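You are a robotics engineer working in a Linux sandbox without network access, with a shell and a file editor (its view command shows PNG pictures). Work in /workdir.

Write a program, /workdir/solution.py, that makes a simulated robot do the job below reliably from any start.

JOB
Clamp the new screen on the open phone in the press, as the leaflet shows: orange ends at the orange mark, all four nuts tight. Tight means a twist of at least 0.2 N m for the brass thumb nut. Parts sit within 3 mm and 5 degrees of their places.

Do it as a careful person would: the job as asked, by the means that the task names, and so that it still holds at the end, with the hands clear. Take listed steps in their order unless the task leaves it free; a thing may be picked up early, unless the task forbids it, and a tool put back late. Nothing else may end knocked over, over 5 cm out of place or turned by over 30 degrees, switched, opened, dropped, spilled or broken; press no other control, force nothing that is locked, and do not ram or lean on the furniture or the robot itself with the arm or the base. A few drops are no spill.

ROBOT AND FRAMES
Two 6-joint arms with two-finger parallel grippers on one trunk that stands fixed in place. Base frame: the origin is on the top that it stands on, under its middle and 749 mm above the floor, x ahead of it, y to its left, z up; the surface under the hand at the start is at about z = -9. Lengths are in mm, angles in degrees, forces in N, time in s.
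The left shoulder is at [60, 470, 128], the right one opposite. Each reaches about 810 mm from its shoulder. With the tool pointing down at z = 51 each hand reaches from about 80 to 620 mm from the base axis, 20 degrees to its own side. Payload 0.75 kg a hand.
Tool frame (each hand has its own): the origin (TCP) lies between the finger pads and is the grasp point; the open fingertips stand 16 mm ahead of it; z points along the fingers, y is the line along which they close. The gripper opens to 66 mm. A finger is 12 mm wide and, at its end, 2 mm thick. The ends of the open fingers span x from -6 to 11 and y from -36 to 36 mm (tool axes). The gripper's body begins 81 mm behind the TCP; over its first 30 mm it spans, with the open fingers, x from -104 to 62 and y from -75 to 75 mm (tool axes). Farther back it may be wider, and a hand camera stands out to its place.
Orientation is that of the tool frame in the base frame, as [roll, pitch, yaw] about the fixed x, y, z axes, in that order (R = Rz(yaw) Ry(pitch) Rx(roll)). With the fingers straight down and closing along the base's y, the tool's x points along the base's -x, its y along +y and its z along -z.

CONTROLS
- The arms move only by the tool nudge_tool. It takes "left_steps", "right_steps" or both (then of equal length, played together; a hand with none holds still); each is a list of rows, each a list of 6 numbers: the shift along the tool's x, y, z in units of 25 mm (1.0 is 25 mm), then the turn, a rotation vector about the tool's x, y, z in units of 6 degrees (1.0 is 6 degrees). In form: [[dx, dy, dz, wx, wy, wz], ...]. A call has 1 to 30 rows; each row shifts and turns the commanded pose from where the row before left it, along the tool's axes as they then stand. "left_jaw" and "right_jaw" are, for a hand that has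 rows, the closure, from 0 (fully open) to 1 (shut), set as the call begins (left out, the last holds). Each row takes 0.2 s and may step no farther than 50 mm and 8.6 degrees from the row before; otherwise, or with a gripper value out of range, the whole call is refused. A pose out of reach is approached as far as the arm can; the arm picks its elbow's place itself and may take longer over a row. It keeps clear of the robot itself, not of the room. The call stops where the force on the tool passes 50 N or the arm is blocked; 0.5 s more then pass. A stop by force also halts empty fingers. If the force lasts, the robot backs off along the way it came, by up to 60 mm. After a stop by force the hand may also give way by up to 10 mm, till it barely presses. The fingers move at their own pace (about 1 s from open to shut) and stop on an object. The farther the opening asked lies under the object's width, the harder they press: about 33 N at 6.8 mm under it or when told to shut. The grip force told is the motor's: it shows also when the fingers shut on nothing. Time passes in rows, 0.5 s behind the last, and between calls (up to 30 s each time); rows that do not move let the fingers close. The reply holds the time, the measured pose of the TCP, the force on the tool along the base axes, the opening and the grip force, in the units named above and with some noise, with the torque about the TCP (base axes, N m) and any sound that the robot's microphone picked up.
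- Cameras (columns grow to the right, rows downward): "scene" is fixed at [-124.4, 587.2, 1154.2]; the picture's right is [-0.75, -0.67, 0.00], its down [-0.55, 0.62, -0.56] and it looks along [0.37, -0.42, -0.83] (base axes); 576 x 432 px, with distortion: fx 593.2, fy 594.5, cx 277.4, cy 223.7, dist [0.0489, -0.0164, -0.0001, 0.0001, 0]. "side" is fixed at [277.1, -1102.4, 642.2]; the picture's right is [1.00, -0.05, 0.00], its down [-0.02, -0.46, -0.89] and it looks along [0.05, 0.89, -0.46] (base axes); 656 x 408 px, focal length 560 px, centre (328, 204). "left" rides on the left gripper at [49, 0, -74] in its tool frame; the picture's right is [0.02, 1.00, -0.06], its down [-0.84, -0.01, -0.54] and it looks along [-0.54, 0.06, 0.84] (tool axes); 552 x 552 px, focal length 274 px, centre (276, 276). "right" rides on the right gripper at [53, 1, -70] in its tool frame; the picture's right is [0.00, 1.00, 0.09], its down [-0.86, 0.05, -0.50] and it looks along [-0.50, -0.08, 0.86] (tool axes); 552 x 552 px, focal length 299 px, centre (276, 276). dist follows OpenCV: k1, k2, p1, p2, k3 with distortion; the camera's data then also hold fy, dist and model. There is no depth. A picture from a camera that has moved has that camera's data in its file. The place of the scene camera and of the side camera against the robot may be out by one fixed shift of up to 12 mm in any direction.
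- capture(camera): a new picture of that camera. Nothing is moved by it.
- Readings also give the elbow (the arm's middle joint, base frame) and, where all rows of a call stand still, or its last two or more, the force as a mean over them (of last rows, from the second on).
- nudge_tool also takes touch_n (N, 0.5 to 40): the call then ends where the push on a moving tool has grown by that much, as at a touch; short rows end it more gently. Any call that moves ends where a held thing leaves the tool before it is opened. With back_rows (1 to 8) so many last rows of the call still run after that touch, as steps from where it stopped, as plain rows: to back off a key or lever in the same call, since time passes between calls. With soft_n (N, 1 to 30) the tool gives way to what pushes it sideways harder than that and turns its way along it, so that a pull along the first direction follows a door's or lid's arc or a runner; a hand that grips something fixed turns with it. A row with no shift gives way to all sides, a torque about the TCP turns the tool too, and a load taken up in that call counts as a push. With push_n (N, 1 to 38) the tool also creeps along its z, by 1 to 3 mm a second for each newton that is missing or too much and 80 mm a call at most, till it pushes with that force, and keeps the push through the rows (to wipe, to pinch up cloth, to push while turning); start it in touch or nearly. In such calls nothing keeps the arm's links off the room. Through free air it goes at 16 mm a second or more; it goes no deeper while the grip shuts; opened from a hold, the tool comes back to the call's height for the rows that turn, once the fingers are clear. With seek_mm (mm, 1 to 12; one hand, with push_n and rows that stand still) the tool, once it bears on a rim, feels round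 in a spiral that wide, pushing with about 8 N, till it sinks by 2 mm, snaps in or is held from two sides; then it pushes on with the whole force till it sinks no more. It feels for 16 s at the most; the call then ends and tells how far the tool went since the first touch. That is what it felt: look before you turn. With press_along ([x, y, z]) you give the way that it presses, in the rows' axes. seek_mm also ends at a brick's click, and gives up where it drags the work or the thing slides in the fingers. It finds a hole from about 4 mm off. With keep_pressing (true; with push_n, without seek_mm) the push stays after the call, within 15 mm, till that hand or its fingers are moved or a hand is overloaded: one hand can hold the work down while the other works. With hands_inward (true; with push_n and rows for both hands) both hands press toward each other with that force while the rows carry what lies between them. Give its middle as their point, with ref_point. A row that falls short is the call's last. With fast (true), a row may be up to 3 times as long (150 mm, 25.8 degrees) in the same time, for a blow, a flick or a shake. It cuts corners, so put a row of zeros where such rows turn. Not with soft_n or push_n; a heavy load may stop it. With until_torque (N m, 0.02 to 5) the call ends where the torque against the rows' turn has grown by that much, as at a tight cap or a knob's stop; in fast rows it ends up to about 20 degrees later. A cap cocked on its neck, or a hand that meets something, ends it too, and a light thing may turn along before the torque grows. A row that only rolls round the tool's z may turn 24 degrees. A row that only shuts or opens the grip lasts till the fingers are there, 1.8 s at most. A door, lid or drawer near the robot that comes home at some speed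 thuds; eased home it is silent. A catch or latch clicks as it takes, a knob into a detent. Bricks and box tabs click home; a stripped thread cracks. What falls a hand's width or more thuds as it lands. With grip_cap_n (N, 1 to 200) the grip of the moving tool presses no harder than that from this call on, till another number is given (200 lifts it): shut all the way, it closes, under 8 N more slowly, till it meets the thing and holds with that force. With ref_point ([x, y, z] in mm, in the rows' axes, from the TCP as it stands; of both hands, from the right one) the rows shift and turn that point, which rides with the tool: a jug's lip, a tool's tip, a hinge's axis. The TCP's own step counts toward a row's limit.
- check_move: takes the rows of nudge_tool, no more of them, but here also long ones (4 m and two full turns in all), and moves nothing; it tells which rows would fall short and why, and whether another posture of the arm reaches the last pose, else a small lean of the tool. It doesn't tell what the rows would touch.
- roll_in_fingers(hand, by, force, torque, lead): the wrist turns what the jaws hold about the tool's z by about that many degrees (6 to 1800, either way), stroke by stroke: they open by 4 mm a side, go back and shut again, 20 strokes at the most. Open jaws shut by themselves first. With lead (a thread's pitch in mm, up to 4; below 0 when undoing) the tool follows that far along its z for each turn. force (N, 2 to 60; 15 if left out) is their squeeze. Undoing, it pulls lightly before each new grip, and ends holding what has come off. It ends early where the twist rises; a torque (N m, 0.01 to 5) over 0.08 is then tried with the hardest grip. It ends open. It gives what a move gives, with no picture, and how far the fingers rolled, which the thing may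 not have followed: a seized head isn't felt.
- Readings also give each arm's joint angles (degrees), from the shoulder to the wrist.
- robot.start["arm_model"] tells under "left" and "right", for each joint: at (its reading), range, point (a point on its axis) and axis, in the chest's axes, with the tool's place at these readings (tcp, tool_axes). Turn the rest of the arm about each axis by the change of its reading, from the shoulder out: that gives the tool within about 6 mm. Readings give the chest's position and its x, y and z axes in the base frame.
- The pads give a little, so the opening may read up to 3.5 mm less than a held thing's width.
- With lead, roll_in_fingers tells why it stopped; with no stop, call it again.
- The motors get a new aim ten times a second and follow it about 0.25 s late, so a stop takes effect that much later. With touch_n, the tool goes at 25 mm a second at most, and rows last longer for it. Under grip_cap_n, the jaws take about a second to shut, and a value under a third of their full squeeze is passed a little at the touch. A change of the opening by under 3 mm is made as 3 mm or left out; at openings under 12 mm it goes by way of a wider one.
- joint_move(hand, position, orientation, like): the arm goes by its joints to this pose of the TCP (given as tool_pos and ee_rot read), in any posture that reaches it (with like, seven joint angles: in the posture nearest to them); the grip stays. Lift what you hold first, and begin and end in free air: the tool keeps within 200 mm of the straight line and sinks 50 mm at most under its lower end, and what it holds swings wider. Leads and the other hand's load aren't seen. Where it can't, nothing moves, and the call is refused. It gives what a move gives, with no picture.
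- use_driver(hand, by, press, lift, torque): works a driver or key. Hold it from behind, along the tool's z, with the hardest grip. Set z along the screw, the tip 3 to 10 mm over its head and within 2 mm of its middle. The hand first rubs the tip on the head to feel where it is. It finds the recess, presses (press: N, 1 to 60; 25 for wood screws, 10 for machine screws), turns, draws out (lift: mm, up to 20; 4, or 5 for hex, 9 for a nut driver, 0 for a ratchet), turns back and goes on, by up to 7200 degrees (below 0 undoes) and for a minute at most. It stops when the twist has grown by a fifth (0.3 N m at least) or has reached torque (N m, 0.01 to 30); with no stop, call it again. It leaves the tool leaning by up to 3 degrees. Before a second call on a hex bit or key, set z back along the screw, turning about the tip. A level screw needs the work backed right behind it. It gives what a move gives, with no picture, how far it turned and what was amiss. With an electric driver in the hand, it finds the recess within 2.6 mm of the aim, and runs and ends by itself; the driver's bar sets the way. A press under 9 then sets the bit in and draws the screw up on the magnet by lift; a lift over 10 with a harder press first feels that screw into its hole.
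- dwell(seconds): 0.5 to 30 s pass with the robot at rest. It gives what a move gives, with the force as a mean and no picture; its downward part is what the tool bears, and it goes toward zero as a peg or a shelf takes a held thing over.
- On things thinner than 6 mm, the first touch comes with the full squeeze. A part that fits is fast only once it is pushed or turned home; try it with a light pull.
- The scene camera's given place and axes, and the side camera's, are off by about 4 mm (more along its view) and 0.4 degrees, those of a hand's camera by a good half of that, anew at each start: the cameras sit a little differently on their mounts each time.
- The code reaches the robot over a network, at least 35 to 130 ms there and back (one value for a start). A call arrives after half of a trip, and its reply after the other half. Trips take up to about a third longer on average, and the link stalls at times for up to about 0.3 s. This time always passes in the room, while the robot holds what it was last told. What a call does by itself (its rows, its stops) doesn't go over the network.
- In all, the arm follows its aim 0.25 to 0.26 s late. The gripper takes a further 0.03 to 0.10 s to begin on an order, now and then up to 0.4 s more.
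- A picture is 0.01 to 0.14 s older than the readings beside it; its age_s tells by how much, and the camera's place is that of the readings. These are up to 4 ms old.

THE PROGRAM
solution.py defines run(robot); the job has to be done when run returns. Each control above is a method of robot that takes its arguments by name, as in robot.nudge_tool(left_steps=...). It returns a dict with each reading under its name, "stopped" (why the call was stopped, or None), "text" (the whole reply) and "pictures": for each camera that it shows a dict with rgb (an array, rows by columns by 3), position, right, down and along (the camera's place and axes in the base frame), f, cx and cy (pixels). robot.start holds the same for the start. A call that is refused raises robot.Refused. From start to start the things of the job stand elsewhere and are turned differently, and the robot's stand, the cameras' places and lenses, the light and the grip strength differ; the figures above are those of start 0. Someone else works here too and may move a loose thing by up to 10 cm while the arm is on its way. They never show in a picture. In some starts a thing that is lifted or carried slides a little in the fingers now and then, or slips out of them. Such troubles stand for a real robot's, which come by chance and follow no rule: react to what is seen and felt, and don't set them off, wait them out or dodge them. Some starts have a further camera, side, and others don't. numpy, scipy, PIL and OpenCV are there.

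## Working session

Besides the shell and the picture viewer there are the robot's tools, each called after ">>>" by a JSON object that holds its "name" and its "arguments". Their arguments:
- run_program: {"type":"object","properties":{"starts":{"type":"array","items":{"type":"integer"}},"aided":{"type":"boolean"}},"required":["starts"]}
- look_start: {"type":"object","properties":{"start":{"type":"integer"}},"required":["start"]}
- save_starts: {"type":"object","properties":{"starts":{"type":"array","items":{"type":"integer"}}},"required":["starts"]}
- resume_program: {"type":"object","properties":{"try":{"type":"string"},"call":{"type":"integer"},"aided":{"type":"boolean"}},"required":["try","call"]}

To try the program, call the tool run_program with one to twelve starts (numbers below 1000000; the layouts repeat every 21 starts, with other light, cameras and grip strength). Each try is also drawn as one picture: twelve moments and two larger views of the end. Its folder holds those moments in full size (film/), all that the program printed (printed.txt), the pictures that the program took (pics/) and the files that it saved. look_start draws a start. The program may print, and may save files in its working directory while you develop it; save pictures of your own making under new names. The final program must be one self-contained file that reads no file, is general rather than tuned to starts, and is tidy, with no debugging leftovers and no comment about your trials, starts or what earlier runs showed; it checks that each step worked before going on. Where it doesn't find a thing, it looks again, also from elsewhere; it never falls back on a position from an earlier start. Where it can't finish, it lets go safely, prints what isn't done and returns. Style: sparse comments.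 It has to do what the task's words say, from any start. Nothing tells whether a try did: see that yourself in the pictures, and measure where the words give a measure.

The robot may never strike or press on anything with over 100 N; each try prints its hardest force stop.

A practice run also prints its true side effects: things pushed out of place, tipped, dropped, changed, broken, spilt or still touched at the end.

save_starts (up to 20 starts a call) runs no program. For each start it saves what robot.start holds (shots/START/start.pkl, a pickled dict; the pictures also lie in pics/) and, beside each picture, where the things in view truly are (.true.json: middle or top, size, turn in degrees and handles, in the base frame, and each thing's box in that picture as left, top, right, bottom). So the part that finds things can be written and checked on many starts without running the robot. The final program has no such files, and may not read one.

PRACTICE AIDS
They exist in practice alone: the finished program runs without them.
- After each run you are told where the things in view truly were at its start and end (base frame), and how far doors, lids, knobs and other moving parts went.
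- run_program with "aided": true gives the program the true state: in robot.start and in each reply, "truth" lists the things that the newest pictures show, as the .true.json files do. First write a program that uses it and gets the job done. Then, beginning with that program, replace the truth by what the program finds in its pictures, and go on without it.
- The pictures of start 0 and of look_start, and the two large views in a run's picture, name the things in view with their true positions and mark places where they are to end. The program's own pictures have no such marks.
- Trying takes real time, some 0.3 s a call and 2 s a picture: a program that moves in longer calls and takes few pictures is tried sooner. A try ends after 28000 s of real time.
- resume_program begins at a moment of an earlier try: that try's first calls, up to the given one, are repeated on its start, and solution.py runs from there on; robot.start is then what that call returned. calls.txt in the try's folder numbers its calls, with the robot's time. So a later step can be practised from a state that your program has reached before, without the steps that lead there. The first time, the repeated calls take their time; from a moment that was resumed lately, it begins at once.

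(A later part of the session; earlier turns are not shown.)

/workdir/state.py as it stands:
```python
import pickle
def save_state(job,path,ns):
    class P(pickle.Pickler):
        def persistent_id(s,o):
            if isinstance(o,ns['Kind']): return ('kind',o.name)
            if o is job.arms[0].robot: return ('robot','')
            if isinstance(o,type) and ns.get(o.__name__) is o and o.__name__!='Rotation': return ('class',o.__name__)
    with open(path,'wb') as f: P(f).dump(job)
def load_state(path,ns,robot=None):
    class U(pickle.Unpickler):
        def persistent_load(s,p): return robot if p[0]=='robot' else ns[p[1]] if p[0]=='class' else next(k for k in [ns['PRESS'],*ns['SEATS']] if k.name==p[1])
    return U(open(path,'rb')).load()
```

```bash
cd /workdir; cat src/h_plan.py; cat q1.py
```

```text
# ---------------------------------------------------------------- choosing grips

STYLES = sorted((abs(pitch) + 0.7 * abs(slide) + abs(lean), pitch, slide, lean) for pitch, slide, lean in itertools.product(
    (0, 8, -8, 15, -15, 22, -22, 30, -30), (0, 18, -18, 36, -36), (0, 9, -9, 18, -18)))
LEAFLET_X, LEAFLET_Y, LEAFLET_SLOPE = 470.0, (-300.0, 255.0), 0.7
HOVER = STUD_TOP + 14


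class Part:
    def __init__(self, kind, T):
        self.kind, self.T = kind, T
        self.seat = None  # which seat it is in
        self.failed = []  # grips that went wrong
        self.wound, self.tight, self.fell = 0.0, False, False

    @property
    def done(self):
        return self.tight if self.kind is NUT else self.seat is not None


class Way:
    """An arm, its grip (the tool's pose in the part's frame) and the pose to bring the part to.

    With a lean, the fingers come in aslant and the part takes on that slant as they close.
    """

    def __init__(self, cost=np.inf, arm=None, grip=None, width=0.0, goal=None, key=None, lean=np.eye(4)):
        self.cost, self.arm, self.grip, self.width, self.goal, self.key, self.lean = cost, arm, grip, width, goal, key, lean


@functools.lru_cache(None)
def hand_points(opening):
    """Points on the fingers and under the gripper's body, in the tool frame."""
    up, across, out = np.array(list(itertools.product(np.linspace(0, 1, 16), np.linspace(0, 1, 6), (0, 0.5, 1)))).T
    pts = np.vstack([np.c_[-5 - 15 * up + across * (16 + 32 * up), opening / 2 + out * (2 + 21 * up), 15.5 - 75 * up],
                     *itertools.product(range(-30, 31, 15), np.linspace(0, 42 + opening / 2, 6), [-75]),
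                     *itertools.product(range(-105, 76, 15), (0, 15, 30), [-78]),
                     *itertools.product((-30, 0, 30), (58, 72), [-100]),
                     *itertools.product((40, 55, 70), (0, 20), [-62])])
    return np.vstack([pts, pts * [1, -1, 1]])


def opening_for(width):
    return min(OPEN, width + 14)


def lowest_tip(T, opening=0.0):
    return apply(T, list(itertools.product((-2, 9), (-opening / 2, opening / 2), [14.8])))[:, 2].min()


class Planner:
    def __init__(self, world, things, keep_off):
        self.world, self.things, self.keep_off, self.scale = world, things, keep_off, world.scale
        self.known = {}

    def grip(self, part, yaw, width, pitch, slide, lean):
        """The grip and its lean, both in the part's frame."""
        heading = rot(Z * yaw) @ X
        tips = part.kind.tips * self.scale + heading * slide
        if abs(part.T[2, 3] - self.world.table - part.kind.lift * self.scale) > 3.5 and tilt_of(part.T) < 4:
            tips[2] = max(tips[2], -0.5)
        T = tool_down(0 * Z, yaw, pitch) @ inv(PADS)
        grip = pose(tips - Z * lowest_tip(T)) @ T
        leaning = pose(tips, rot(heading * lean)) @ pose(-tips)
        return raised(grip, max(0, self.world.table - 1.5 - lowest_tip(part.T @ leaning @ grip, width + 8))), leaning

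    def stance(self, arm, T, rise, opening, part):
        """The cost of having the tool at T and rising from there."""
        key = (arm, part, T.round(1).tobytes(), opening)
            margin = min(arm.margin(T), arm.margin(raised(T, rise)))
            self.known[key] = np.inf if margin < 0.4 else (
                max(0, 12 - margin) + self.stretch(arm, T) + self.crowding(arm, T, opening, part))

    def slanted_stance(self, arm, T, opening, part):
        return self.stance(arm, T, 50, opening, part) + self.leaflet_depth(apply(T, [-150 * Z]) + [170, -100, 0])

    @staticmethod
    def stretch(arm, T):
        """A nearly straight arm holds its height poorly."""
        return 0.05 * max(0, 50 - arm.joints(T)[2]) ** 2

    def leaflet_depth(self, pts):
        """How far points reach into the room where the leaflet may stand."""
        x, y, height = (pts - Z * self.world.table).T
        return max(0, np.min([0.4 * (x - LEAFLET_SLOPE * height - LEAFLET_X), y - LEAFLET_Y[0], LEAFLET_Y[1] - y], 0).max())

    def crowding(self, arm, T, opening, part):
        body, pts = apply(T, -140 * Z)[:2], apply(T, hand_points(opening))
        out = body - arm.chain.shoulder[:2]
        gap = min([pts[:, 2].min() - self.world.table + 7]
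                  + [thing.kind.shape.distance(apply(inv(thing.T), pts) / self.scale) for thing in self.things
                     if thing is not part and norm((thing.T - T)[:2, 3]) < 250])
        return (3 * max(0, 178 + 30 * abs(unit(out) @ T[:2, 1]) - norm(out)) + 0.5 * max(0, 160 - norm(body))
                + max(0, 25 - arm.joints(T)[4]) * 3 + max(0, self.leaflet_depth(pts) - self.leaflet_depth(T[None, :3, 3] + 20 * X))
                + 4 * np.clip(4 - gap, 0, 10) + 12 * max(0, -2 - gap))

    def landing(self, arm, part, goal, grip, width):
        T = goal @ grip
        if part.kind is NUT and goal[2, 3] > self.world.table + 30:
            if T[2, 2] > -0.995 or arm.sign * arm.joints(T)[5] > 20:
                return np.inf
            T = arm.within_reach(T, 9)
            slant = 180 - tilt_of(T)
            outward = unit((goal - self.things[0].T)[:2, 3])
            return 4 * slant + 3 + 3 * outward @ T[:2, 0] + self.stretch(arm, T) + self.stance(arm, T, 0, width + 10, part)
        rise = max(40, self.world.table + HOVER * self.scale - goal[2, 3])
        return self.stance(arm, T, rise, min(OPEN, width + 7), part)

    @staticmethod
    def distrust(part, key):
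        return sum(15 * (key == other) + 5 * (key[:2] == other[:2]) + 8 * (key[-1] == other[-1]) for other in part.failed)

    def best_way(self, part, goal, limit=np.inf):
        best, kind = Way(limit), part.kind
        for (cost, *style), arm, (yaw, width) in itertools.product(STYLES, self.world.arms, kind.grips.items()):
            width, (_, slide, lean) = width * self.scale, style
            key = (arm, yaw, *style, (yaw % 180, slide if yaw < 180 else -slide))
            cost += self.distrust(part, key)
            if cost >= best.cost or abs(slide) > max(0, kind.size.max() / 2 - 20) or (lean and kind is not NEST):
                continue
            grip, leaning = self.grip(part, yaw, width, *style)
            cost += self.stance(arm, part.T @ leaning @ grip, 50, opening_for(width), part)
            for turn in range(0, 360, kind.period):
                if cost < best.cost:
                    total = cost + self.landing(arm, part, goal @ pose(yaw=turn), grip, width)
                    if total < best.cost:
                        best = Way(total, arm, grip, width, goal @ pose(yaw=turn), key, leaning)
        return best

    def free_spots(self, part):
        """Places on the table with room round them, the roomiest first."""
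        grid = level(list(itertools.product(range(160, 411, 15), range(-200, 401, 15))), self.world.table)
        gaps = [footprint_gap(thing.kind, thing.T, self.scale, grid) for thing in self.things if thing is not part]
        gaps += [norm(grid[:, :2] - p[:2], axis=1) - 100 for p in self.keep_off]
        gaps += [norm(grid[:, :2] - arm.chain.shoulder[:2], axis=1) - 170 for arm in self.world.arms]
        room, spots = np.min(gaps, 0) - norm(part.kind.size[:2]) / 2, []
        for i in np.argsort(-room):
            if (room[i] > 12 or not spots) and all(norm(grid[i] - spot) > 50 for spot in spots):
                spots.append(grid[i])
        return spots

    def best_stopover(self, part, goal):
        """The way to a free spot from which the part can be taken on to its goal."""
        best, start, failed = Way(), part.T, part.failed
        for rank, (spot, yaw) in enumerate(itertools.product(self.free_spots(part), range(0, part.kind.period, 90))):
            part.T, part.failed = pose(spot, yaw=yaw), []
            onward = self.best_way(part, goal, min(60, best.cost - 5 - 0.5 * rank))
            part.T, part.failed = start, failed
            if onward.arm:
                first = self.best_way(part, pose(spot, yaw=yaw), best.cost - 5 - onward.cost)
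                if first.arm:
                    best, first.cost = first, first.cost + onward.cost
        return best

    def best_tumble(self, part):
        """The way to give a fallen part a quarter turn toward standing upright."""
        best, kind, spots = Way(), part.kind, self.free_spots(part)[:8]
        up = max(kind.faces, key=lambda face: face @ part.T[2, :3])
        last_turn = any(abs(np.cross(axis, up)[2]) > 0.9 for axis, _ in kind.holds)
        pitches, topple = ([(0, 0)], 36) if kind is BAR else ([(-38, 45), (45, -38), (0, 0)], 0)
        for (k, (axis, point)), way_round, arm, (first, second) in itertools.product(
                enumerate(kind.holds), (1, -1), self.world.arms, pitches):
            across, key = axis * way_round, (arm, k, way_round, first * way_round)
            ahead = np.cross(across, up)
            if abs(across @ up) > 0.1 or (last_turn and second and np.sign(second) * ahead[2] < 0.5):
                continue
            frame = pose(np.multiply(point, self.scale), np.c_[ahead, across, up])
            width = norm(kind.size * axis) * self.scale
            grip = frame @ tool_down(0 * Z, 0, first) @ inv(PADS)
            grip = pose(up * max(0, self.world.table + 1.5 - lowest_tip(part.T @ grip))) @ grip
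            cost = (70 - 25 * min(3, len(part.failed))) * (first == 0) + 80 * abs(part.T[2, :3] @ across) + self.distrust(part, key)
            cost += self.slanted_stance(arm, part.T @ grip, opening_for(width), part)
            for (rank, spot), yaw in itertools.product(enumerate(spots), range(0, 360, 45)):
                if cost + rank < best.cost:
                    goal = pose(spot, rot(Z * yaw) @ rot(Y * (first - second) + X * topple)) @ inv(frame)
                    goal = raised(goal, spot[2] - apply(goal, kind.corners(self.scale))[:, 2].min())
                    total = cost + rank + self.slanted_stance(arm, goal @ grip, width + 8, part)
                    if total < best.cost:
                        best = Way(total, arm, grip, width, goal, key)
        return best


from dev import *
exec(open('state.py').read().replace("next(k for k in [ns['PRESS'],*ns['SEATS']] if k.name==p[1])","next((k for k in [ns['PRESS'],*ns['SEATS']] if k.name==p[1]),carton([179,126,92]))"))
J=load_state('runs/031_start171/state206.pkl',globals());P=J.planner();part=[p for p in J.of_kind(NEST) if p.seat is None][0];arm=J.arms[1];w=9.4*J.scale
for yaw,pitch,lean in [(270,-8,9),(270,-8,18),(270,-15,18),(90,8,-9),(90,8,-18),(90,15,-18)]:
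    g,l=P.grip(part,yaw,w,pitch,0,lean);T=part.T@l@g;pts=apply(T,hand_points(w+14));c=J.clutter[0]
    print(yaw,pitch,lean,np.array([P.stance(arm,T,50,w+14,part),min(arm.margin(T),arm.margin(raised(T,50))),P.stretch(arm,T),P.leaflet_depth(pts),c.kind.shape.distance(apply(inv(c.T),pts)/J.scale),P.landing(arm,part,J.seat_pose(NEST,0),g,w)]))
```

```bash
cd /workdir; cat src/g_find.py
```

```text
# ---------------------------------------------------------------- finding parts

BENCH = np.array([[-110, -400], [760, 580.0]])
COLOURS = {  # hue, its spread, range of saturation, range of value
    "red": (3, 16, 0.5, 1, 0.25, 1), "orange": (22, 20, 0.4, 1, 0.35, 1), "brass": (48, 26, 0.3, 1, 0.2, 1),
    "green": (150, 32, 0.27, 1, 0.15, 1), "blue": (217, 14, 0.48, 1, 0.15, 1), "board": (138, 32, 0.14, 1, 0.15, 0.8),
    "grey": (0, 180, 0, 0.27, 0.33, 1), "plain": (0, 180, 0, 0.22, 0.3, 1), "black": (0, 180, 0, 0.35, 0, 0.48),
    "navy": (217, 22, 0.22, 1, 0.08, 0.7)}


def hsv(rgb):
    return cv2.split(cv2.cvtColor((rgb.astype(np.float32) + 4) / 259.1, cv2.COLOR_RGB2HSV))


def paint_at(view, colour, uv):
    if colour not in view.masks:
        h, s, v = hsv(view.smooth)
        hue, spread, s0, s1, v0, v1 = COLOURS[colour]
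        match = (np.abs(wrap(h - hue)) <= spread) & (s >= s0) & (s <= s1) & (v >= v0) & (v <= v1)
        if colour == "brass":
            match |= (v > 0.9) & (s < 0.4)
        if colour == "plain":
            match &= norm(np.hypot(view.gx, view.gy), axis=2) < view.grain
        view.masks[colour] = (255 * match * view.free).astype(np.uint8)
    return sample(view.masks[colour], uv) / np.float32(255)


def paint_share(views, kind, T, scale):
    """How well the part's patches show their colours; T may be a stack of poses."""
    grid, shares = np.array(list(itertools.product(np.linspace(-0.5, 0.5, 7), np.linspace(-0.5, 0.5, 4), [0]))), []
    for colour, length, width, x, y in kind.paint:
        pts = apply(T.reshape(-1, 4, 4), (grid * [length, width, 0] + [x, y, kind.face]) * scale)
        match = seen = 0
        for view in views:
            uv = view.project(pts)
            match, seen = match + paint_at(view, colour, uv).sum(1), seen + sample(view.free, uv).sum(1)
        shares.append((match + 0.6) / (seen + 1))
    return np.mean(shares, 0).reshape(T.shape[:-2])


def stands_out(views, T, scale):
    """How well the brass on the upper side of a nut stands out from what is round it; its flanks mirror the table."""
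    ways, corners, inside, outside = unit(circle(1, n=32)), apply(T, NUT.corners(scale)), [], []
    skin = [(level(ways * 13.2, z), level(ways, 0)) for z in (6, 8, 10, 12)]
    skin += [(level(ways * radius, z), level(0 * ways, up)) for radius in (8, 10, 12) for z, up in ((4.9, -1), (13.7, 1))]
    pts, normals = apply(T, np.hstack(skin)[0] * scale), np.hstack(skin)[1] @ T[:3, :3].T
    for view in views:
        lit = (normals[:, 2] > 0.45) & ((unit(view.T[:3, 3] - pts) * normals).sum(1) > 0.3) & view.sees(pts)
        if lit.sum() > 8:
            rim = view.project(corners)
            rim = rim[(ways @ rim.T).argmax(1)]
            ring = np.vstack([p + gap * ways for p in (rim, (rim + np.roll(rim, 1, 0)) / 2) for gap in (2.5, 5)])
            ring = ring[sample(view.free, [ring])[0] > 0.9]
            h, s, _ = (values[0] for values in hsv(sample(view.smooth, [np.vstack([ring, view.project(pts[lit])])])))
            hue, around = np.median(h[len(ring):]), h[:len(ring)]
            warm = list(around[(around > hue - 28) & (around < hue + 3)])
            least = (hue + np.median(warm)) / 2 if len(warm) > len(ring) / 3 else hue - 14
            brass = (h > max(28, least)) & (h < min(80, hue + 17)) & (s > 0.55 * max(0.45, np.median(s[len(ring):])))
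            inside += list(brass[len(ring):])
            outside += list(brass[:len(ring)])
    return sum(inside) / (len(inside) + 10) - np.mean(outside or 1)


def shows_boss(views, T, scale):
    """Whether the ring of its boss shows on the upper face of a nut."""
    height, found = 13.7 if T[2, 2] > 0 else 2.5, []
    pts = apply(T, np.stack([level(circle(radius, n=24), height) for radius in np.arange(5.5, 9.6, 0.5)], 1) * scale)
    for view in views:
        uv = view.project(pts)
        worth = view.strength(uv, unit(uv[:, -1:] - uv[:, :1]).astype(np.float32))[1].max(1)
        found += list(worth[sample(view.free, uv).min(1) > 0.9])
    return np.median(found or 0) > 0.68


def rate(views, kind, fit, scale):
    if kind is NUT and tilt_of(fit.T) > 25:
        fit.rating = np.interp(fit.score, [0.2, 0.42, 1], [0, 0.65, 1]) * stands_out(views, fit.T, scale)
    else:
        fit.rating = (0.6 * fit.score + 0.4 * fit.worst) * (0.15 + 0.85 * paint_share(views, kind, fit.T, scale))
    return fit


def best_of(fits, T=None):
    return max(fits, key=lambda fit: fit.rating, default=Fit(T))


def propose(view, kind, z, scale, count):
    """Likely poses of a part standing at height z, from its outline and colour as seen from above."""
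    cell = 4.0 if kind is PRESS else 2.5
    eye = view.T[:3, 3]
    low, high = np.maximum(BENCH[0], eye[:2] - 480), np.minimum(BENCH[1], eye[:2] + 480)
    xs, ys = (np.arange(a, b, cell * scale) for a, b in zip(low, high))
    grid = np.stack(np.meshgrid(xs, ys, [z + kind.face * scale]), -1)[:, :, 0]
    uv = view.project(grid)
    seen = (sample(view.free, uv) > 0.9) & (norm(grid - eye, axis=2) < 540) & ((grid - eye) @ view.T[:3, 2] > 20)
    paint = paint_at(view, kind.paint[0][0], uv) * seen
    if paint.sum() < 10:
        return []
    image = cv2.GaussianBlur(np.log(sample(view.smooth, uv).astype(np.float32) + 30), (0, 0), 0.7)
    g = cv2.Scharr(image, -1, 1, 0, scale=1 / 32) + 1j * cv2.Scharr(image, -1, 0, 1, scale=1 / 32)
    field = (g * g).sum(2) / ((np.abs(g) ** 2).sum(2) + 0.05 ** 2) * cv2.erode(seen.astype(np.uint8), None)
    field = np.dstack([field.real, field.imag]).astype(np.float32)
    half = int(norm(kind.size[:2]) / 2 / cell) + 4
    patch = np.stack(np.meshgrid(*[np.arange(-half, half + 1) * cell] * 2), -1)
    radius = kind.size[0] / 2 if kind is NUT else 4.0
    yaws = [0] if kind is NUT else np.linspace(0, 180, half, endpoint=False)
    scores = []
    for yaw in yaws:
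        local = patch @ rot(Z * yaw)[:2, :2]
        q = np.abs(local) - kind.size[:2] / 2 + radius
        out = np.maximum(q, 0) + 1e-3 * (q == q.max(2, keepdims=True))
        depth = (norm(out, axis=2) + np.minimum(q.max(2), 0) - radius) / cell
        normal = (unit(out * np.sign(local)) @ [1, 1j]) * np.exp(1j * yaw * DEG)
        rim, inside, ring = (a / a.sum() for a in (np.exp(-depth ** 2), depth < -0.5, np.abs(depth - 3) < 1))
        edge = rim * normal ** 2
        edges = cv2.filter2D(field[..., 0], -1, edge.real) + cv2.filter2D(field[..., 1], -1, edge.imag)
        filled = cv2.filter2D(paint, -1, inside)
        scores.append(filled * (edges + 0.5 * (filled - cv2.filter2D(paint, -1, ring))))
    best, turn = np.max(scores, 0), np.argmax(scores, 0)
    rows, cols = np.nonzero((best > 0.15) & (best == cv2.dilate(best, np.ones((11, 11), np.uint8))))
    order = np.argsort(-best[rows, cols])[:count]
    return [pose([xs[c], ys[r], z], yaw=yaws[turn[r, c]]) for r, c in zip(rows[order], cols[order])]


def examine(view, kind, T, scale, shift=6.0, turn=6, others=(), loose=1.0):
    """The best fit of a part lying near pose T; `loose` frees its height and tilt."""
    round_ = kind is NUT and abs(T[2, 2]) > 0.9
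    sigma = [5, 5, 2 * loose, loose, loose, 0.1 if round_ else 4]
    turns = [0] if round_ else range(-turn, turn + 1, 3)
    starts = view.search(kind.shape, T, scale, shift, turns, max(1.0, shift / 15), others, 1 + int(shift / 6))
    return best_of([rate([view], kind, fit_shape([view], kind.shape, at, scale, sigma, 4, others), scale) for at in starts], T)


def share_in_view(view, kind, T, scale):
    grid = np.array(list(itertools.product(*[np.linspace(-0.5, 0.5, 5)] * 2)))
    return view.sees(apply(T, level(grid * kind.size[:2], kind.face) * scale)).mean()


def scan(view, kind, z, scale, loose=1.0):
    """Fits of all that looks like this kind of part lying flat in a picture."""
    found = []
    for T in propose(view, kind, z, scale, len(SEATS.get(kind, [])) + 2):
        turns = (0, 90) if kind is BED else (0, 180) if kind.period == 360 else (0,)
        for way in (turned(T, turn) for turn in turns):
            if share_in_view(view, kind, way, scale) > 0.55 and (kind is PRESS or paint_share([view], kind, way, scale) > 0.45):
                found.append(examine(view, kind, way, scale, 9 if kind in (NEST, PRESS) else 3, 15 if kind is NEST else 3, (), loose))
    return [fit for fit in found if fit.rating > 0.15]


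def support(views, kind, T, scale):
    """How well all the pictures that should show a part at T agree with it."""
    total, weights = 0.0, 0.25
    for view in views:
        distance, share = norm(view.T[:3, 3] - T[:3, 3]), share_in_view(view, kind, T, scale)
        if distance < 520 and share > 0.7:
            weight = share * min(1, (380 / distance) ** 2)
            total += weight * examine(view, kind, T, scale, 5, 0).rating
            weights += weight
    return total / weights


def agreement(views, kind, poses, scale, blur):
    """A quick rating of many poses at once, against blurred edges."""
    rows = kind.shape.rows[np.linspace(0, len(kind.shape.rows) - 1, 90).astype(int)].astype(np.float32)
    pts, tangent, n1, n2, weight = np.split(rows, [3, 6, 9, 12], axis=1)
    fields, scores = [], []
    for view in views:
        g = view.gx + view.gy.astype(np.complex64) * 1j
        field = (g * g).sum(2) / ((np.abs(g) ** 2).sum(2) + view.grain ** 2) * view.free * max(1, 0.6 * blur)
        fields.append(cv2.GaussianBlur(np.dstack([field.real, field.imag, view.free]).astype(np.float32), (0, 0), blur))
    for batch in np.array_split(poses, len(poses) // 2000 + 1):
        found = seen = 1e-6
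        for view, field in zip(views, fields):
            M = (inv(view.T) @ batch).astype(np.float32)
            q, t = apply(M, pts * scale), tangent @ M[:, :3, :3].swapaxes(1, 2)
            dx, dy = (t[..., k] * q[..., 2] - q[..., k] * t[..., 2] for k in (0, 1))
            eye = -unit(M[:, None, :3, 3] @ M[:, :3, :3])[:, 0]
            facing = weight[:, 0] * (np.maximum(eye @ n1.T, eye @ n2.T) > 0.1)
            cos, sin, free = cv2.split(sample(field, view.pixels(q)))
            found += (facing * ((cos * (dy * dy - dx * dx) - 2 * sin * dx * dy) / (dx * dx + dy * dy + 1e-6)).clip(0, 1)).sum(1)
            seen += (facing * (0.4 + 0.6 * free)).sum(1)
        scores.append(found / (seen + 5) * paint_share(views, kind, batch, scale) ** 2)
    return np.concatenate(scores)


def hunt(views, kind, guess, scale, table, others=(), known=()):
    """Find a part near a guess, however it may have come to lie; `known` are the places of its twins."""
    random, n = np.random.default_rng(), 30000
    middle, corners = pose(Z * kind.size[2] * scale / 2), kind.corners(scale)

    def spins(sigma):
        return Rotation.from_rotvec(random.normal(size=(len(sigma), 3)) * sigma, degrees=True).as_matrix()

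    def fresh(pts):
        return np.all([norm(pts[..., :2] - guess[:2, 3], axis=-1) < 170] + [norm(pts - p, axis=-1) > 18 for p in known], 0)

    def judge(poses, blur):
        return agreement(views, kind, poses @ inv(middle), scale, blur) * fresh(poses[:, :3, 3])

    spread, tilted = np.exp(random.uniform(1.8, 4, (n, 1))), random.random((n, 1)) < 0.6
    poses = np.tile(np.eye(4), (n, 1, 1))
    upright = spins(tilted * [18, 18, 0]) @ spins(spread * Z * (1 + 9 * (random.random((n, 1)) < 0.4))) @ rot(Z * yaw_of(guess))
    poses[:, :3, :3] = upright @ random.choice([np.eye(3)] + [facing_up(face) for face in kind.faces], n)
    lifts = np.where(tilted[:, 0], random.uniform(0, 1, n) ** 2 * 60, random.choice([0, 0, RIBS, DECK, 44, 53], n))
    poses[:, 2, 3] = table + lifts * scale - apply(poses @ inv(middle), corners)[..., 2].min(1)
    poses[:, :2, 3] = (guess @ middle)[:2, 3] + random.normal(size=(n, 2)) * spread
    rays = [(view.T[:3, 3], apply(T, Z * kind.face * scale)) for view in views for T in propose(view, kind, table, scale, 6)
            if fresh(kind.middle(T, scale))]
    if rays:
        eye, mark = random.choice(rays, n // 2).swapaxes(0, 1)
        share = (poses[::2, 2, 3] - eye[:, 2]) / (mark - eye)[:, 2]
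        poses[::2, :2, 3] = (eye + share[:, None] * (mark - eye))[:, :2] + random.normal(size=(n // 2, 2)) * 6
    scores = judge(poses, 8)
    for keep, size in zip(np.geomspace(500, 40, 12).astype(int), np.geomspace(7, 1.2, 12)):
        poses = np.repeat(poses[np.argsort(-scores)[:keep]], 24, 0)
        step = size * random.uniform(0.3, 1, (len(poses), 1)) * (np.arange(len(poses)) % 24 > 0)[:, None]
        poses[:, :3, 3] += random.normal(size=(len(poses), 3)) * step
        poses[:, :3, :3] = poses[:, :3, :3] @ spins(step * 90 / np.sqrt(kind.size @ kind.size - kind.size ** 2))
        scores = judge(poses, size + 1).reshape(-1, 24)
        poses, scores = poses[24 * np.arange(keep) + scores.argmax(1)], scores.max(1)
    starts = []
    for T in poses[np.argsort(-scores)] @ inv(middle):
        if all(np.abs(apply(T, corners) - apply(other, corners)).max() > 6 for other in starts):
            starts.append(T)
    flat = [fit.T for view in views for fit in scan(view, kind, table + kind.lift * scale / 2, scale, 3) if fresh(kind.middle(fit.T, scale))]
    fits = [rate(views, kind, fit_shape(views, kind.shape, T, scale, [5] * 6, 4, others), scale) for T in starts[:16] + flat + [guess]]
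    fits = lies_of_nut(views, fits, scale, others) if kind is NUT else fits
    return best_of([fit for fit in fits if fresh(kind.middle(fit.T, scale))], guess)


def lies_of_nut(views, fits, scale, others):
    """Fits for each way that a nut can lie at the places of the best fits so far."""
    middle, places = Z * 9.3 * scale, []
    for fit in sorted(fits, key=lambda fit: -fit.rating):
        if all(norm(apply(fit.T, middle) - place) > 5 for place in places):
            places.append(apply(fit.T, middle))
    lies = [rot(Z * yaw) @ rot(Y * 90) for yaw in range(0, 360, 30)] + [np.eye(3), rot(Y * 180)]
    starts = [pose(place, R) @ pose(-middle) for place in places[:3] for R in lies]
    fits = fits + [rate(views, NUT, fit_shape(views, NUT.shape, T, scale, [5, 5, 5, 2, 2, 12], 4, others), scale) for T in starts]
    return [fit for fit in fits if abs(fit.T[2, 2]) < 0.7 or shows_boss(views, fit.T, scale) == (fit.T[2, 2] < 0)]


def find_carton(views, table):
    """The room taken by the glue carton, which stands on any face behind the parts; None if it is not seen."""
    grid = [pose([x, y, table], yaw=yaw) for x in range(380, 741, 15) for y in range(270, 571, 15) for yaw in range(0, 180, 12)]
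    steps, found = [pose([x, y, 0], yaw=yaw) for x, y, yaw in itertools.product((-5, 0, 5), repeat=3)], []
    for size in CARTON_SIZES:
        near = np.take(grid, np.argsort(-agreement(views, carton(size), np.array(grid), 1, 6))[:60], 0)
        poses = (near[:, None] @ steps).reshape(-1, 4, 4)
        scores = agreement(views, carton(size), poses, 1, 3)
        found.append((scores.max(), carton(np.add(size, [32, 32, 20])), poses[scores.argmax()]))
    score, kind, T = max(found, key=lambda item: item[0])
    dbg('carton', round(score, 2), kind.size, T[:2, 3], round(yaw_of(T)))
    return (kind, T) if score > 0.14 else None


def resting(kind, T, like=None, ground=None):
    """A measured pose, levelled if it nearly is, or if it is known to lie on the ground.

    Of the turns that look the same, the one nearest to `like` is taken.
    """
    if kind.period == 180 and T[2, 2] < -0.3:
        T = T @ pose(Z * kind.size[2], rot(X * 180))
    if like is not None:
        turn = yaw_of(inv(T) @ like)
        T = T @ pose(yaw=turn if kind is NUT else kind.period * round(turn / kind.period))
    if kind is NUT and abs(T[2, 2]) < 0.9:
        T = T @ pose(yaw=np.degrees(np.arctan2(T[2, 1], T[2, 0])))
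    up = max((T[:3, :3] @ face for face in kind.faces), key=lambda v: v[2])
    if ground is not None or up[2] > np.cos((6 if kind.holds else 2) * DEG):
        T = pose(T[:3, 3], facing_up(up) @ T[:3, :3])
    return T if ground is None else raised(T, ground - apply(T, kind.corners(1))[:, 2].min())


def footprint_gap(kind, T, scale, pts):
    """Level distance of points from a part's outline; below zero they are inside."""
    q = np.abs(apply(inv(pose(T[:3, 3], yaw=yaw_of(T))), pts)[..., :2]) - kind.size[:2] * scale / 2
    return norm(np.maximum(q, 0), axis=-1) + np.minimum(q.max(-1), 0)
```

```bash
cd /workdir; cat src/e_arm.py; cat src/b_tparts.py
```

```text
# ---------------------------------------------------------------- one arm

OPEN = 66.0
FRONT = 430.0  # the hand roams freely only this side of the leaflet
# degrees by which each joint trails its aim: sag under weight, friction, friction under weight
SLACK = np.array([[0, 1.13, 0.61, 0.65, 0.55, 0], [0.27, 0.14, 0.25, 0.07, 0.07, 0.26], [0, 0.56, 0.22, 0, 0.1, 0]])
SLACK_SPREAD = np.array([[0, 0.1, 0.08, 0.2, 0.15, 0], [0.05] * 6, [0, 0.06, 0.06, 0, 0.06, 0]])


class Trouble(Exception):
    pass


class Arm:
    """Moves the true tool pose, making up for joint offsets, sag and friction."""

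    def __init__(self, robot, side):
        self.robot, self.side = robot, side
        self.sign = 1 if side == "right" else -1
        shoulder = np.add(robot.start["arm_model"][side]["point"][1], np.round(robot.start["chest position"]))
        self.chain = Chain(shoulder, self.sign)
        self.errors = np.zeros(18)  # joint offsets, flex under weight, camera mount, shoulder
        self.slack, self.slack_cov = SLACK.ravel(), np.diag(SLACK_SPREAD.ravel()) ** 2
        self.read(robot.start)
        self.aim = None
        self.sigma = np.repeat([1.0, 2.5, 0.4, 2.5, 0.25, 4.0], 3)
        self.find_mount(View(robot.start["pictures"][side]))

    def read(self, reply):
        self.reply = reply
        self.width = reply[self.side + "_gripper_width"]
        q = np.delete(np.array(reply[self.side + "_joint angles"], float), 2)
        R = Rotation.from_euler("xyz", reply[self.side + "_ee_rot"], degrees=True).as_matrix()
        T = self.chain.forward(q)
        gap = np.r_[reply[self.side + "_tool_pos"] - T[:3, 3], rotvec(R @ T[:3, :3].T)]
        J = self.jacobian(q)
        self.q = q + np.linalg.solve(J.T @ J + np.eye(6), J.T @ gap)

    def jacobian(self, q, point=None):
        T, points, axes = self.chain.frames(q)
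        return np.c_[np.cross(axes, (T[:3, 3] if point is None else point) - points) * DEG, axes].T

    def loads(self, q):
        """How much the arm's weight pulls on each joint, as a share of the usual."""
        T, points, axes = self.chain.frames(q)
        mass = [0.4 * points[2] + 0.6 * points[3]] * 2 + [points[3]] + [T[:3, 3]] * 3
        return (np.cross(mass - points, -Z) * axes).sum(1) / [1, 350, 300, 200, 200, 1]

    def error_map(self, q):
        return np.c_[np.eye(6), self.loads(q)[:, None] * np.eye(3)[[0, 0, 1, 2, 2, 2]]]

    def tool(self, q=None):
        q = self.q if q is None else q
        return pose(self.errors[15:]) @ self.chain.forward(q + self.error_map(q) @ self.errors[:9])

    def camera(self, q=None):
        return self.tool(q) @ self.mount @ twist(self.errors[9:15])

    def joints(self, T):
        q = self.chain.inverse(pose(-self.errors[15:]) @ T)
        return q - self.error_map(q - self.errors[:6]) @ self.errors[:9]

    def margin(self, T):
        """Degrees left to the nearest joint limit; below zero the pose is out of reach."""
        q = self.joints(T)
        return min((q - LOW).min(), (HIGH - q).min())

    def lag_map(self, q, way):
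        load = self.loads(q)
        return np.hstack([np.diag(load), -np.diag(way), -np.diag(way * np.abs(load))])

    def aim_for(self, q, way=np.zeros(6)):
        return np.clip(q - self.lag_map(q, way) @ self.slack, LOW - 1.5, HIGH + 1.5)

    def call(self, name, **args):
        try:
            self.read(getattr(self.robot, name)(**args))
            problem = self.reply["stopped"] or ("short" in self.reply["text"] and "out of reach")
        except self.robot.Refused as refusal:
            problem = refusal
        if problem:
            self.aim = None
            raise Trouble(f"the {self.side} arm stopped ({problem})")

    def jump(self, aim):
        """Joint move to an aim; unlike rows, it gathers no error."""
        T = self.chain.forward(aim)
        self.aim = aim
        self.call("joint_move", hand=self.side, position=T[:3, 3].tolist(), like=np.insert(aim, 2, 0).tolist(),
                  orientation=Rotation.from_matrix(T[:3, :3]).as_euler("xyz", degrees=True).tolist())

    def anchor(self):
        if self.aim is None:
            self.jump(self.aim_for(self.q))

    def send(self, aims, **extra):
        """Play a list of joint aims as rows."""
        self.anchor()
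        rows, T = [], self.chain.forward(self.aim)
        for aim in aims:
            step = untwist(inv(T) @ self.chain.forward(aim))
            pieces = int(max(norm(step[:3]) / 45, norm(step[3:]) / 8)) + 1
            for k in range(1, pieces + 1):
                after = self.chain.forward(self.aim + (aim - self.aim) * k / pieces)
                rows.append((untwist(inv(T) @ after) / [25, 25, 25, 6, 6, 6]).tolist())
                T = after
            self.aim = aim
        for first in range(0, len(rows), 30):
            self.call("nudge_tool", **{self.side + "_steps": rows[first:first + 30]}, **extra)

    def follow(self, path, exact=True, rest=1, dither=0.0):
        """Lead the joints along a path, each aimed ahead by the width of its friction.

        Only a move that ends in free air may be exact. The motors ignore tiny changes of aim, hence the dither.
        """
        start, last, way, aims = self.q, self.q, np.zeros(6), []
        needed = np.abs(np.array(path) - start).max(0) > [0.02, 0.02, 0.03, 0.04, 0.04, 0.1]
        for q in path:
            way, last = np.where(np.abs(q - last) > 0.004, np.sign(q - last), way) * needed, q
            aims = (aims or [self.aim_for(start, 0.8 * way)]) + [self.aim_for(q, way)]
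        if not exact:
            return self.send(aims + aims[-1:] * rest)
        if len(path) > 1:
            self.send(aims[:-1])
        self.jump(aims[-1] + dither * np.eye(6)[1])
        if norm((self.tool() - self.tool(last))[:3, 3]) > (10 if norm(self.reply[self.side + "_wrist_force"]) > 10 else 22):
            self.aim = None
            raise Trouble(f"something is in the {self.side} arm's way")
        self.learn(way, (way != 0) & (np.abs(self.q - start) > 0.07) & (self.aim > LOW + 0.5) & (self.aim < HIGH - 0.5))

    def learn(self, way, moved):
        H, spread = self.lag_map(self.q, way)[moved], np.linalg.pinv(self.jacobian(self.q))[moved] * np.repeat([0.5, 0.15], 3)
        miss = (self.q - self.aim)[moved] - H @ self.slack
        S = H @ self.slack_cov @ H.T + spread @ spread.T + np.eye(len(H)) * 0.04 ** 2
        gain = self.slack_cov @ H.T @ np.linalg.inv(S * max(1, miss @ np.linalg.inv(S) @ miss / 12))
        self.slack = self.slack + gain @ miss
        self.slack_cov = self.slack_cov - gain @ H @ self.slack_cov + np.diag(0.03 * SLACK_SPREAD.ravel()) ** 2

    def within_reach(self, T, most=24):
        """The pose, with the fingers leaning away from the shoulder if that is needed to get there."""
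        tips = apply(T, 14 * Z)
        across = np.cross(unit((tips - self.chain.shoulder) * [1, 1, 0]), Z)
        for lean in range(most + 1):
            leaning = pose(tips, rot(across * lean)) @ pose(-tips) @ T
            if self.joints(leaning)[2] > LOW[2] + 0.5:
                break
        return leaning

    def nearby(self, T, q):
        """Joint angles for T that keep the wrist's roll close to that in q."""
        new = self.joints(T)
        new[5] = np.clip(q[5] + wrap(new[5] - q[5]), LOW[5], HIGH[5])
        return new

    def line(self, start, end, step, detour=None):
        """Joint angles that take the tool along a straight line, or the detour of it."""
        a, b = self.tool(start), self.tool(end)
        n = int(max(norm((b - a)[:3, 3]), 3 * np.abs(end - start).max()) / step) + 1
        path = []
        for share in np.arange(1, n) / n:
            q = start + share * (end - start)
            between, R = a + share * (b - a), self.tool(q)[:3, :3]
            R = rot(np.cross(R[:, 2], unit(between[:3, 2])) / DEG) @ R
            p = detour(between[:3, 3]) if detour else between[:3, 3]
            path.append(np.r_[self.joints(pose(p, R))[:5], q[5]])
        return path + [end]

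    def glide(self, T, step=12.0, **options):
        self.follow(self.line(self.q, self.nearby(T, self.q), step), **options)

    def clear(self, p, floor):
        """The nearest point that is above floor(point) and clear of the robot and the leaflet."""
        p = np.array([min(p[0], FRONT), p[1], p[2]])
        for centre, radius in ((self.chain.shoulder, 225), (0 * Z, 190)):
            out = (p - centre) * [1, 1, 0]
            p += unit(out) * max(0, radius - norm(out))
        return np.r_[p[:2], max(p[2], floor(p))]

    def travel(self, T, floor, step=25.0):
        """Go anywhere: straight out into the clear, across, and straight in."""
        def detour(p):
            return self.clear(p, floor)

        if self.margin(T) < -1:
            raise Trouble(f"the {self.side} arm does not reach that far")
        ends = self.q, self.joints(T)
        gates = [self.nearby(self.within_reach(pose(detour(self.tool(q)[:3, 3]), self.tool(q)[:3, :3])), q) for q in ends]
        self.follow(self.line(ends[0], gates[0], step) + self.line(*gates, step, detour) + self.line(gates[1], ends[1], step))

    def settle(self, T, tolerance=0.35, tries=10, height=0.3):
        """Correct the pose in small steps; the waist, or the rest, stays put once it is right."""
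        target, out = self.nearby(T, self.q), unit((T[:3, 3] - self.chain.shoulder) * [1, 1, 0])
        for k in range(tries):
            miss, q = self.jacobian(self.q) @ (target - self.q) / (tolerance + 0.03 * k), target.copy()
            across, along = abs(miss[:3] @ np.cross(Z, out)), np.hypot(miss[:3] @ out, height * miss[2])
            if max(across, along, 0.6 * norm(miss[3:])) < 1:
                break
            if norm(miss[3:5]) < 1.5:
                good = np.array([across, along, along, across, along, 1]) < 1
                q[good] = self.q[good]
            self.follow([q], dither=0.07 * (-1) ** k)

    def jaws(self, width, squeeze=200, rows=4):
        """Move the fingers, with the joints eased so that the hand stays where it is."""
        closure = float(np.clip(1 - width / OPEN, 0, 1))
        self.send([self.aim_for(self.q)] * rows, grip_cap_n=squeeze, **{self.side + "_jaw": closure})

    def roll(self, angle, step=24.0):
        """Turn about the fingers' axis alone; clockwise from above is positive."""
        n = int(abs(angle) / step) + 1
        self.anchor()
        self.call("nudge_tool", **{self.side + "_steps": [[0, 0, 0, 0, 0, float(angle / n / 6)]] * n})
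        self.aim = self.aim + np.eye(6)[5] * self.sign * angle

    def rolled(self):
        return self.sign * self.q[5]

    def look(self, reply=None):
        view = View((reply or self.robot.capture(camera=self.side))["pictures"][self.side])
        view.arm, view.q, view.T = self, self.q, self.camera()
        view.cover(finger_shape(self.width), self.tool())
        return view

    def find_mount(self, view):
        """Where the camera sits on the hand, from the open fingers in its picture."""
        self.mount = view.T = inv(self.chain.forward(self.q)) @ view.T
        fingers = finger_shape(self.width)
        sight = pose(R=self.mount[:3, :3])
        starts = [sight @ pose(p) @ inv(sight) for p in itertools.product((-3, 0, 3), repeat=3)]
        best = max((fit_shape([view], fingers, T, 1, [2.5, 2.5, 2.5, 0.2, 0.2, 0.2], 4, prior=np.eye(4)) for T in starts),
                   key=lambda fit: fit.score)
        if best.score > 0.6:
            self.mount = inv(best.T) @ self.mount
            self.sigma[9:12] = 0.5


DECK, POST_TOP, BAR_TOP, STUD_TOP = 12.0, 44.2, 53.7, 63.3
STUDS = [(38.25 * a, 47.3 * b) for a in (-1, 1) for b in (-1, 1)]


def press_shape():
    s = Shape(4)
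    s.prism(outline(179.6, 123.8, 5), 0, DECK - 0.15, foot=0.2)
    s.loop(outline(8.2, 58.8, 1, (83.75, 0)), DECK)
    s.loop(outline(51.6, 8.8, 0, (0, -52.15)), DECK)
    for x, y in STUDS:
        a, b = np.sign([x, y])
        s.cylinder((x, y), 7, DECK, POST_TOP, top=0.6, foot=0.2, side=0.5)
        s.cylinder((x, y), 2.8, POST_TOP, STUD_TOP, top=0.3, foot=0, side=0.5, n=8)
        s.cylinder((55.35 * a, 17.1 * b), 2.1, DECK, 18.1, top=0.6, foot=0.3, side=0.6, n=8)
        s.prism(outline(9.6, 2, 0, (17.7 * a, 19.5 * b)), DECK, 13.1, top=0.3, foot=0.3)
        if b > 0:
            s.prism(outline(2, 41, 0, (23.55 * a, 0)), DECK, 13.1, top=0.3, foot=0.3)
    return s


def nest_shape():
    s = Shape(2.5)
    s.prism(outline(25, 70), 0, 7.7, top=0, foot=0.7, upright=1)
    s.line([-12.5, -35, 7.7], [-12.5, 35, 7.7], Z, -X, 0.7)
    s.solid([[x, y, z] for y in (-35, 35) for x, z in [(12.5, 7.7), (12.5, 29), (5.1, 29), (3.1, 25.6), (3.1, 7.7)]])
    s.loop(outline(7.4, 70, 0, (8.8, 0)), 29, Z, True)
    for z in (7.7, 25.6):
        s.line([3.1, -29.7, z], [3.1, 29.7, z], -X, -X, 0.3)
    for a in (-1, 1):
        profile = [(35, 7.7), (35, 29), (31.7, 29), (29.7, 25.6), (29.7, 7.7)]
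        s.solid([[x, a * y, z] for x in (-10.6, 3.1) for y, z in profile])
        s.loop(outline(13.7, 3.3, 0, (-3.75, 33.35 * a)), 29, Z, True)
        s.line([12.5, 35 * a, 7.7], [12.5, 35 * a, 29], X, a * Y)
        s.line([-10.6, 35 * a, 7.7], [-10.6, 35 * a, 29], -X, a * Y)
        s.line([-10.6, 29.7 * a, 7.7], [-10.6, 29.7 * a, 25.6], -X, -a * Y, 0.5)
        s.loop(circle(3.4, (-4.55, 17 * a), 12), 7.7, weight=0.7)
    return s


def slab_shape(length, width, height, radius, top=1.0, foot=0.5, prints=(), crease=1.0):
    s = Shape(2.5 if length > 60 else 1.5, crease)
    s.prism(outline(length, width, radius), 0, height, top, foot)
    for pts in prints:
        s.loop(pts, height)
    return s


def phone_shape():
    s = slab_shape(124, 58, 7, 8, top=0, foot=0.1, prints=[
        outline(120.3, 54.3, 6.5), outline(12.3, 44.4, 2, (51.8, 0))])
    for pts in [[(-44, 25), (-44, 11.3), (39.8, 11.3), (39.8, 25)], [(44, 7.3), (22.3, 7.3), (22.3, -23.3), (44, -23.3)],
                [(-5.5, 13), (-5.5, 23)], [(13.3, 13), (13.3, 23)]]:
        for a, b in zip(pts, pts[1:]):
            s.line([*a, 7], [*b, 7], Z, Z)
    return s


def screen_shape():
    return slab_shape(123.3, 57.5, 2.5, 7, prints=[outline(12, 44.5, 2, (54, 0)), outline(31.4, 13.2, 0, (-34.25, -14.15))])


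def bar_shape():
    s = Shape(2)
    s.prism(outline(17.8, 115.9), 0, 8.8, foot=0.7, upright=1)
    for y in (-47.25, 47.25):
        s.loop(circle(3.65, (0, y)), 8.8)
    return s


def nut_shape():
    s = Shape(2, crease=0.2)
    s.cylinder((0, 0), 13.25, 4.9, 13.0, top=0, foot=0.8, n=32)
    s.loop(circle(13.2, n=40), 13.5, Z, True)
    s.loop(circle(3.3), 13.9)
    s.cylinder((0, 0), 6.6, 0, 4.9, top=0, foot=1.5, side=0.5)
    s.loop(circle(3.7), 0, -Z, weight=1.5)
    return s


def finger_shape(opening):
    s = Shape(2)
    for a in (-1, 1):
        def at(*pts):
            return (np.array(pts) + [0.75, opening / 2, 0]) * [1, a, 1]
        far, near, outer = at([-1.3, 0, 14.5], [8.65, 0, 14.5], [8.65, 1.35, 14.5])
        ends = at([-14.3, 2.1, -40], [19.9, 0, -30], [19.9, 13.95, -30])
        for p, q, weight in [(far, near, 3), (near, outer, 2), (far, ends[0], 1), (near, ends[1], 0.3), (outer, ends[2], 1)]:
            s.line(p, q, -Z, -Z, weight)
        s.solids.append(at([-2, 0, 15], [9, 0, 15], [9, 1.6, 15], [-20, 1, -60], [28, 0, -60], [28, 23, -60]))
        s.solids.append(at(*itertools.product((-24, 20), (-6, 25), (-58, -80))))
    return s


class Kind:
    """A sort of part.

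    period: the turn that leaves it looking the same; face: the height of its plainest outline;
    paint: patches on that face (colour, length, width, x, y); grips: hand's yaw -> width held;
    tips: where the fingertips go; guide: how deep its seat is; drop: how far above it is let go;
    lift: how high it is laid out; holds: (closing axis, point) by which it is stood up again.
    """

    def __init__(self, name, shape, size, period, paint, grips=None, tips=(0, 0, 1.8), guide=0.0, drop=0.0,
                 lift=0.0, face=None, squeeze=20, holds=()):
        self.name, self.shape, self.size, self.period = name, shape, np.array(size, float), period
        self.paint, self.face, self.grips, self.tips = paint, face or size[2], grips, np.array(tips, float)
        self.guide, self.drop, self.lift, self.squeeze, self.holds = guide, drop, lift, squeeze, holds
        self.faces = {"nut": [Z, -Z, X], "nest": [Z, -Z, X, -X, Y, -Y], "bar": [Z, X, -X]}.get(name, [Z])

    def corners(self, scale):
        return np.vstack(self.shape.solids) * scale

    def middle(self, T, scale):
        return apply(T, Z * self.size[2] * scale / 2)


def carton(size):
    rims = [("navy", size[0] - 12, 4, 0, side * (size[1] / 2 - 7)) for side in (-1, 1)]
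    return Kind("carton", slab_shape(*size, 1), size, 180, rims)


CARTON_SIZES = [(147, 94, 72), (147, 72, 94), (94, 72, 147)]
RIBS, FULL_GRIP = 11.0, 200
PRESS = Kind("press base", press_shape(), (180, 124, STUD_TOP), 360,
             [("grey", 150, 110, 0, 0), ("orange", 4, 50, 83.75, 0)], face=DECK)
BED = Kind("bed", slab_shape(43.8, 35.9, 7.8, 3, foot=0.8, crease=0.35), (44, 36, 8), 180, [("red", 36, 28, 0, 0)],
           {0: 36, 180: 36, 90: 44, 270: 44}, (0, 0, 2.2), guide=1.2)
NEST = Kind("nest", nest_shape(), (25, 70, 29), 360, [("blue", 14, 60, 3, 0)],
            {90: 9.4, 270: 9.4}, (7.8, 0, 12), guide=6, face=12, holds=[(X, (0, 0, 4)), (Z, (7, 0, 14.5))])
PHONE = Kind("phone", phone_shape(), (124, 58, 7), 360,
             [("black", 70, 30, -16, -8), ("orange", 7, 36, 51.8, 0), ("board", 30, 8, -25, 18)],
             {0: 58, 180: 58}, (0, 0, -1), guide=20.5, lift=RIBS)
SCREEN = Kind("screen", screen_shape(), (124, 58, 2.5), 360,
              [("black", 56, 48, 14, 0), ("orange", 7, 36, 54, 0), ("grey", 26, 9, -34.25, -14.15)],
              {0: 58, 180: 58}, (0, 0, -1.8), guide=13.5, drop=1, lift=RIBS)
PAD = Kind("pad", slab_shape(122.9, 56.8, 7.8, 6.7), (123, 57, 8), 180, [("green", 110, 48, 0, 0)],
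           {0: 57, 180: 57}, guide=11, drop=2, squeeze=8)
PLATE = Kind("plate", slab_shape(123, 57.4, 5.9, 6.8, foot=0.2), (123, 57.4, 6), 180, [("plain", 108, 44, 0, 0)],
             {0: 57.4, 180: 57.4}, (0, 0, 0), guide=3, lift=RIBS)
BAR = Kind("bar", bar_shape(), (18, 116, 9), 180, [("black", 11, 108, 0, 0)], {90: 18, 270: 18}, guide=18.5,
           holds=[(Z, (0, 0, 4.5))])
NUT = Kind("nut", nut_shape(), (27, 27, 14), 30, [("brass", 17, 17, 0, 0)], {yaw: 27 for yaw in range(0, 360, 30)},
           squeeze=FULL_GRIP, holds=[(rot(Z * yaw) @ Y, (0, 0, 9)) for yaw in range(0, 180, 30)])

SEATS = {  # in the leaflet's order; +x is the orange end of the base, the phone and the screen
    BED: [pose([0, 0, 12.7])],
    NEST: [pose([59.9, 0, 12.7]), pose([-59.9, 0, 12.7], yaw=180)],
    PHONE: [pose([0, 0, 21])],
    SCREEN: [pose([0, 0, 28.1])],
    PAD: [pose([0, 0, 30.7])],
    PLATE: [pose([0, 0, 38])],
    BAR: [pose([x, 0, 44.9]) for x in (-38.25, 38.25)],
    NUT: [pose([x, y, STUD_TOP]) for x, y in STUDS],
}
```

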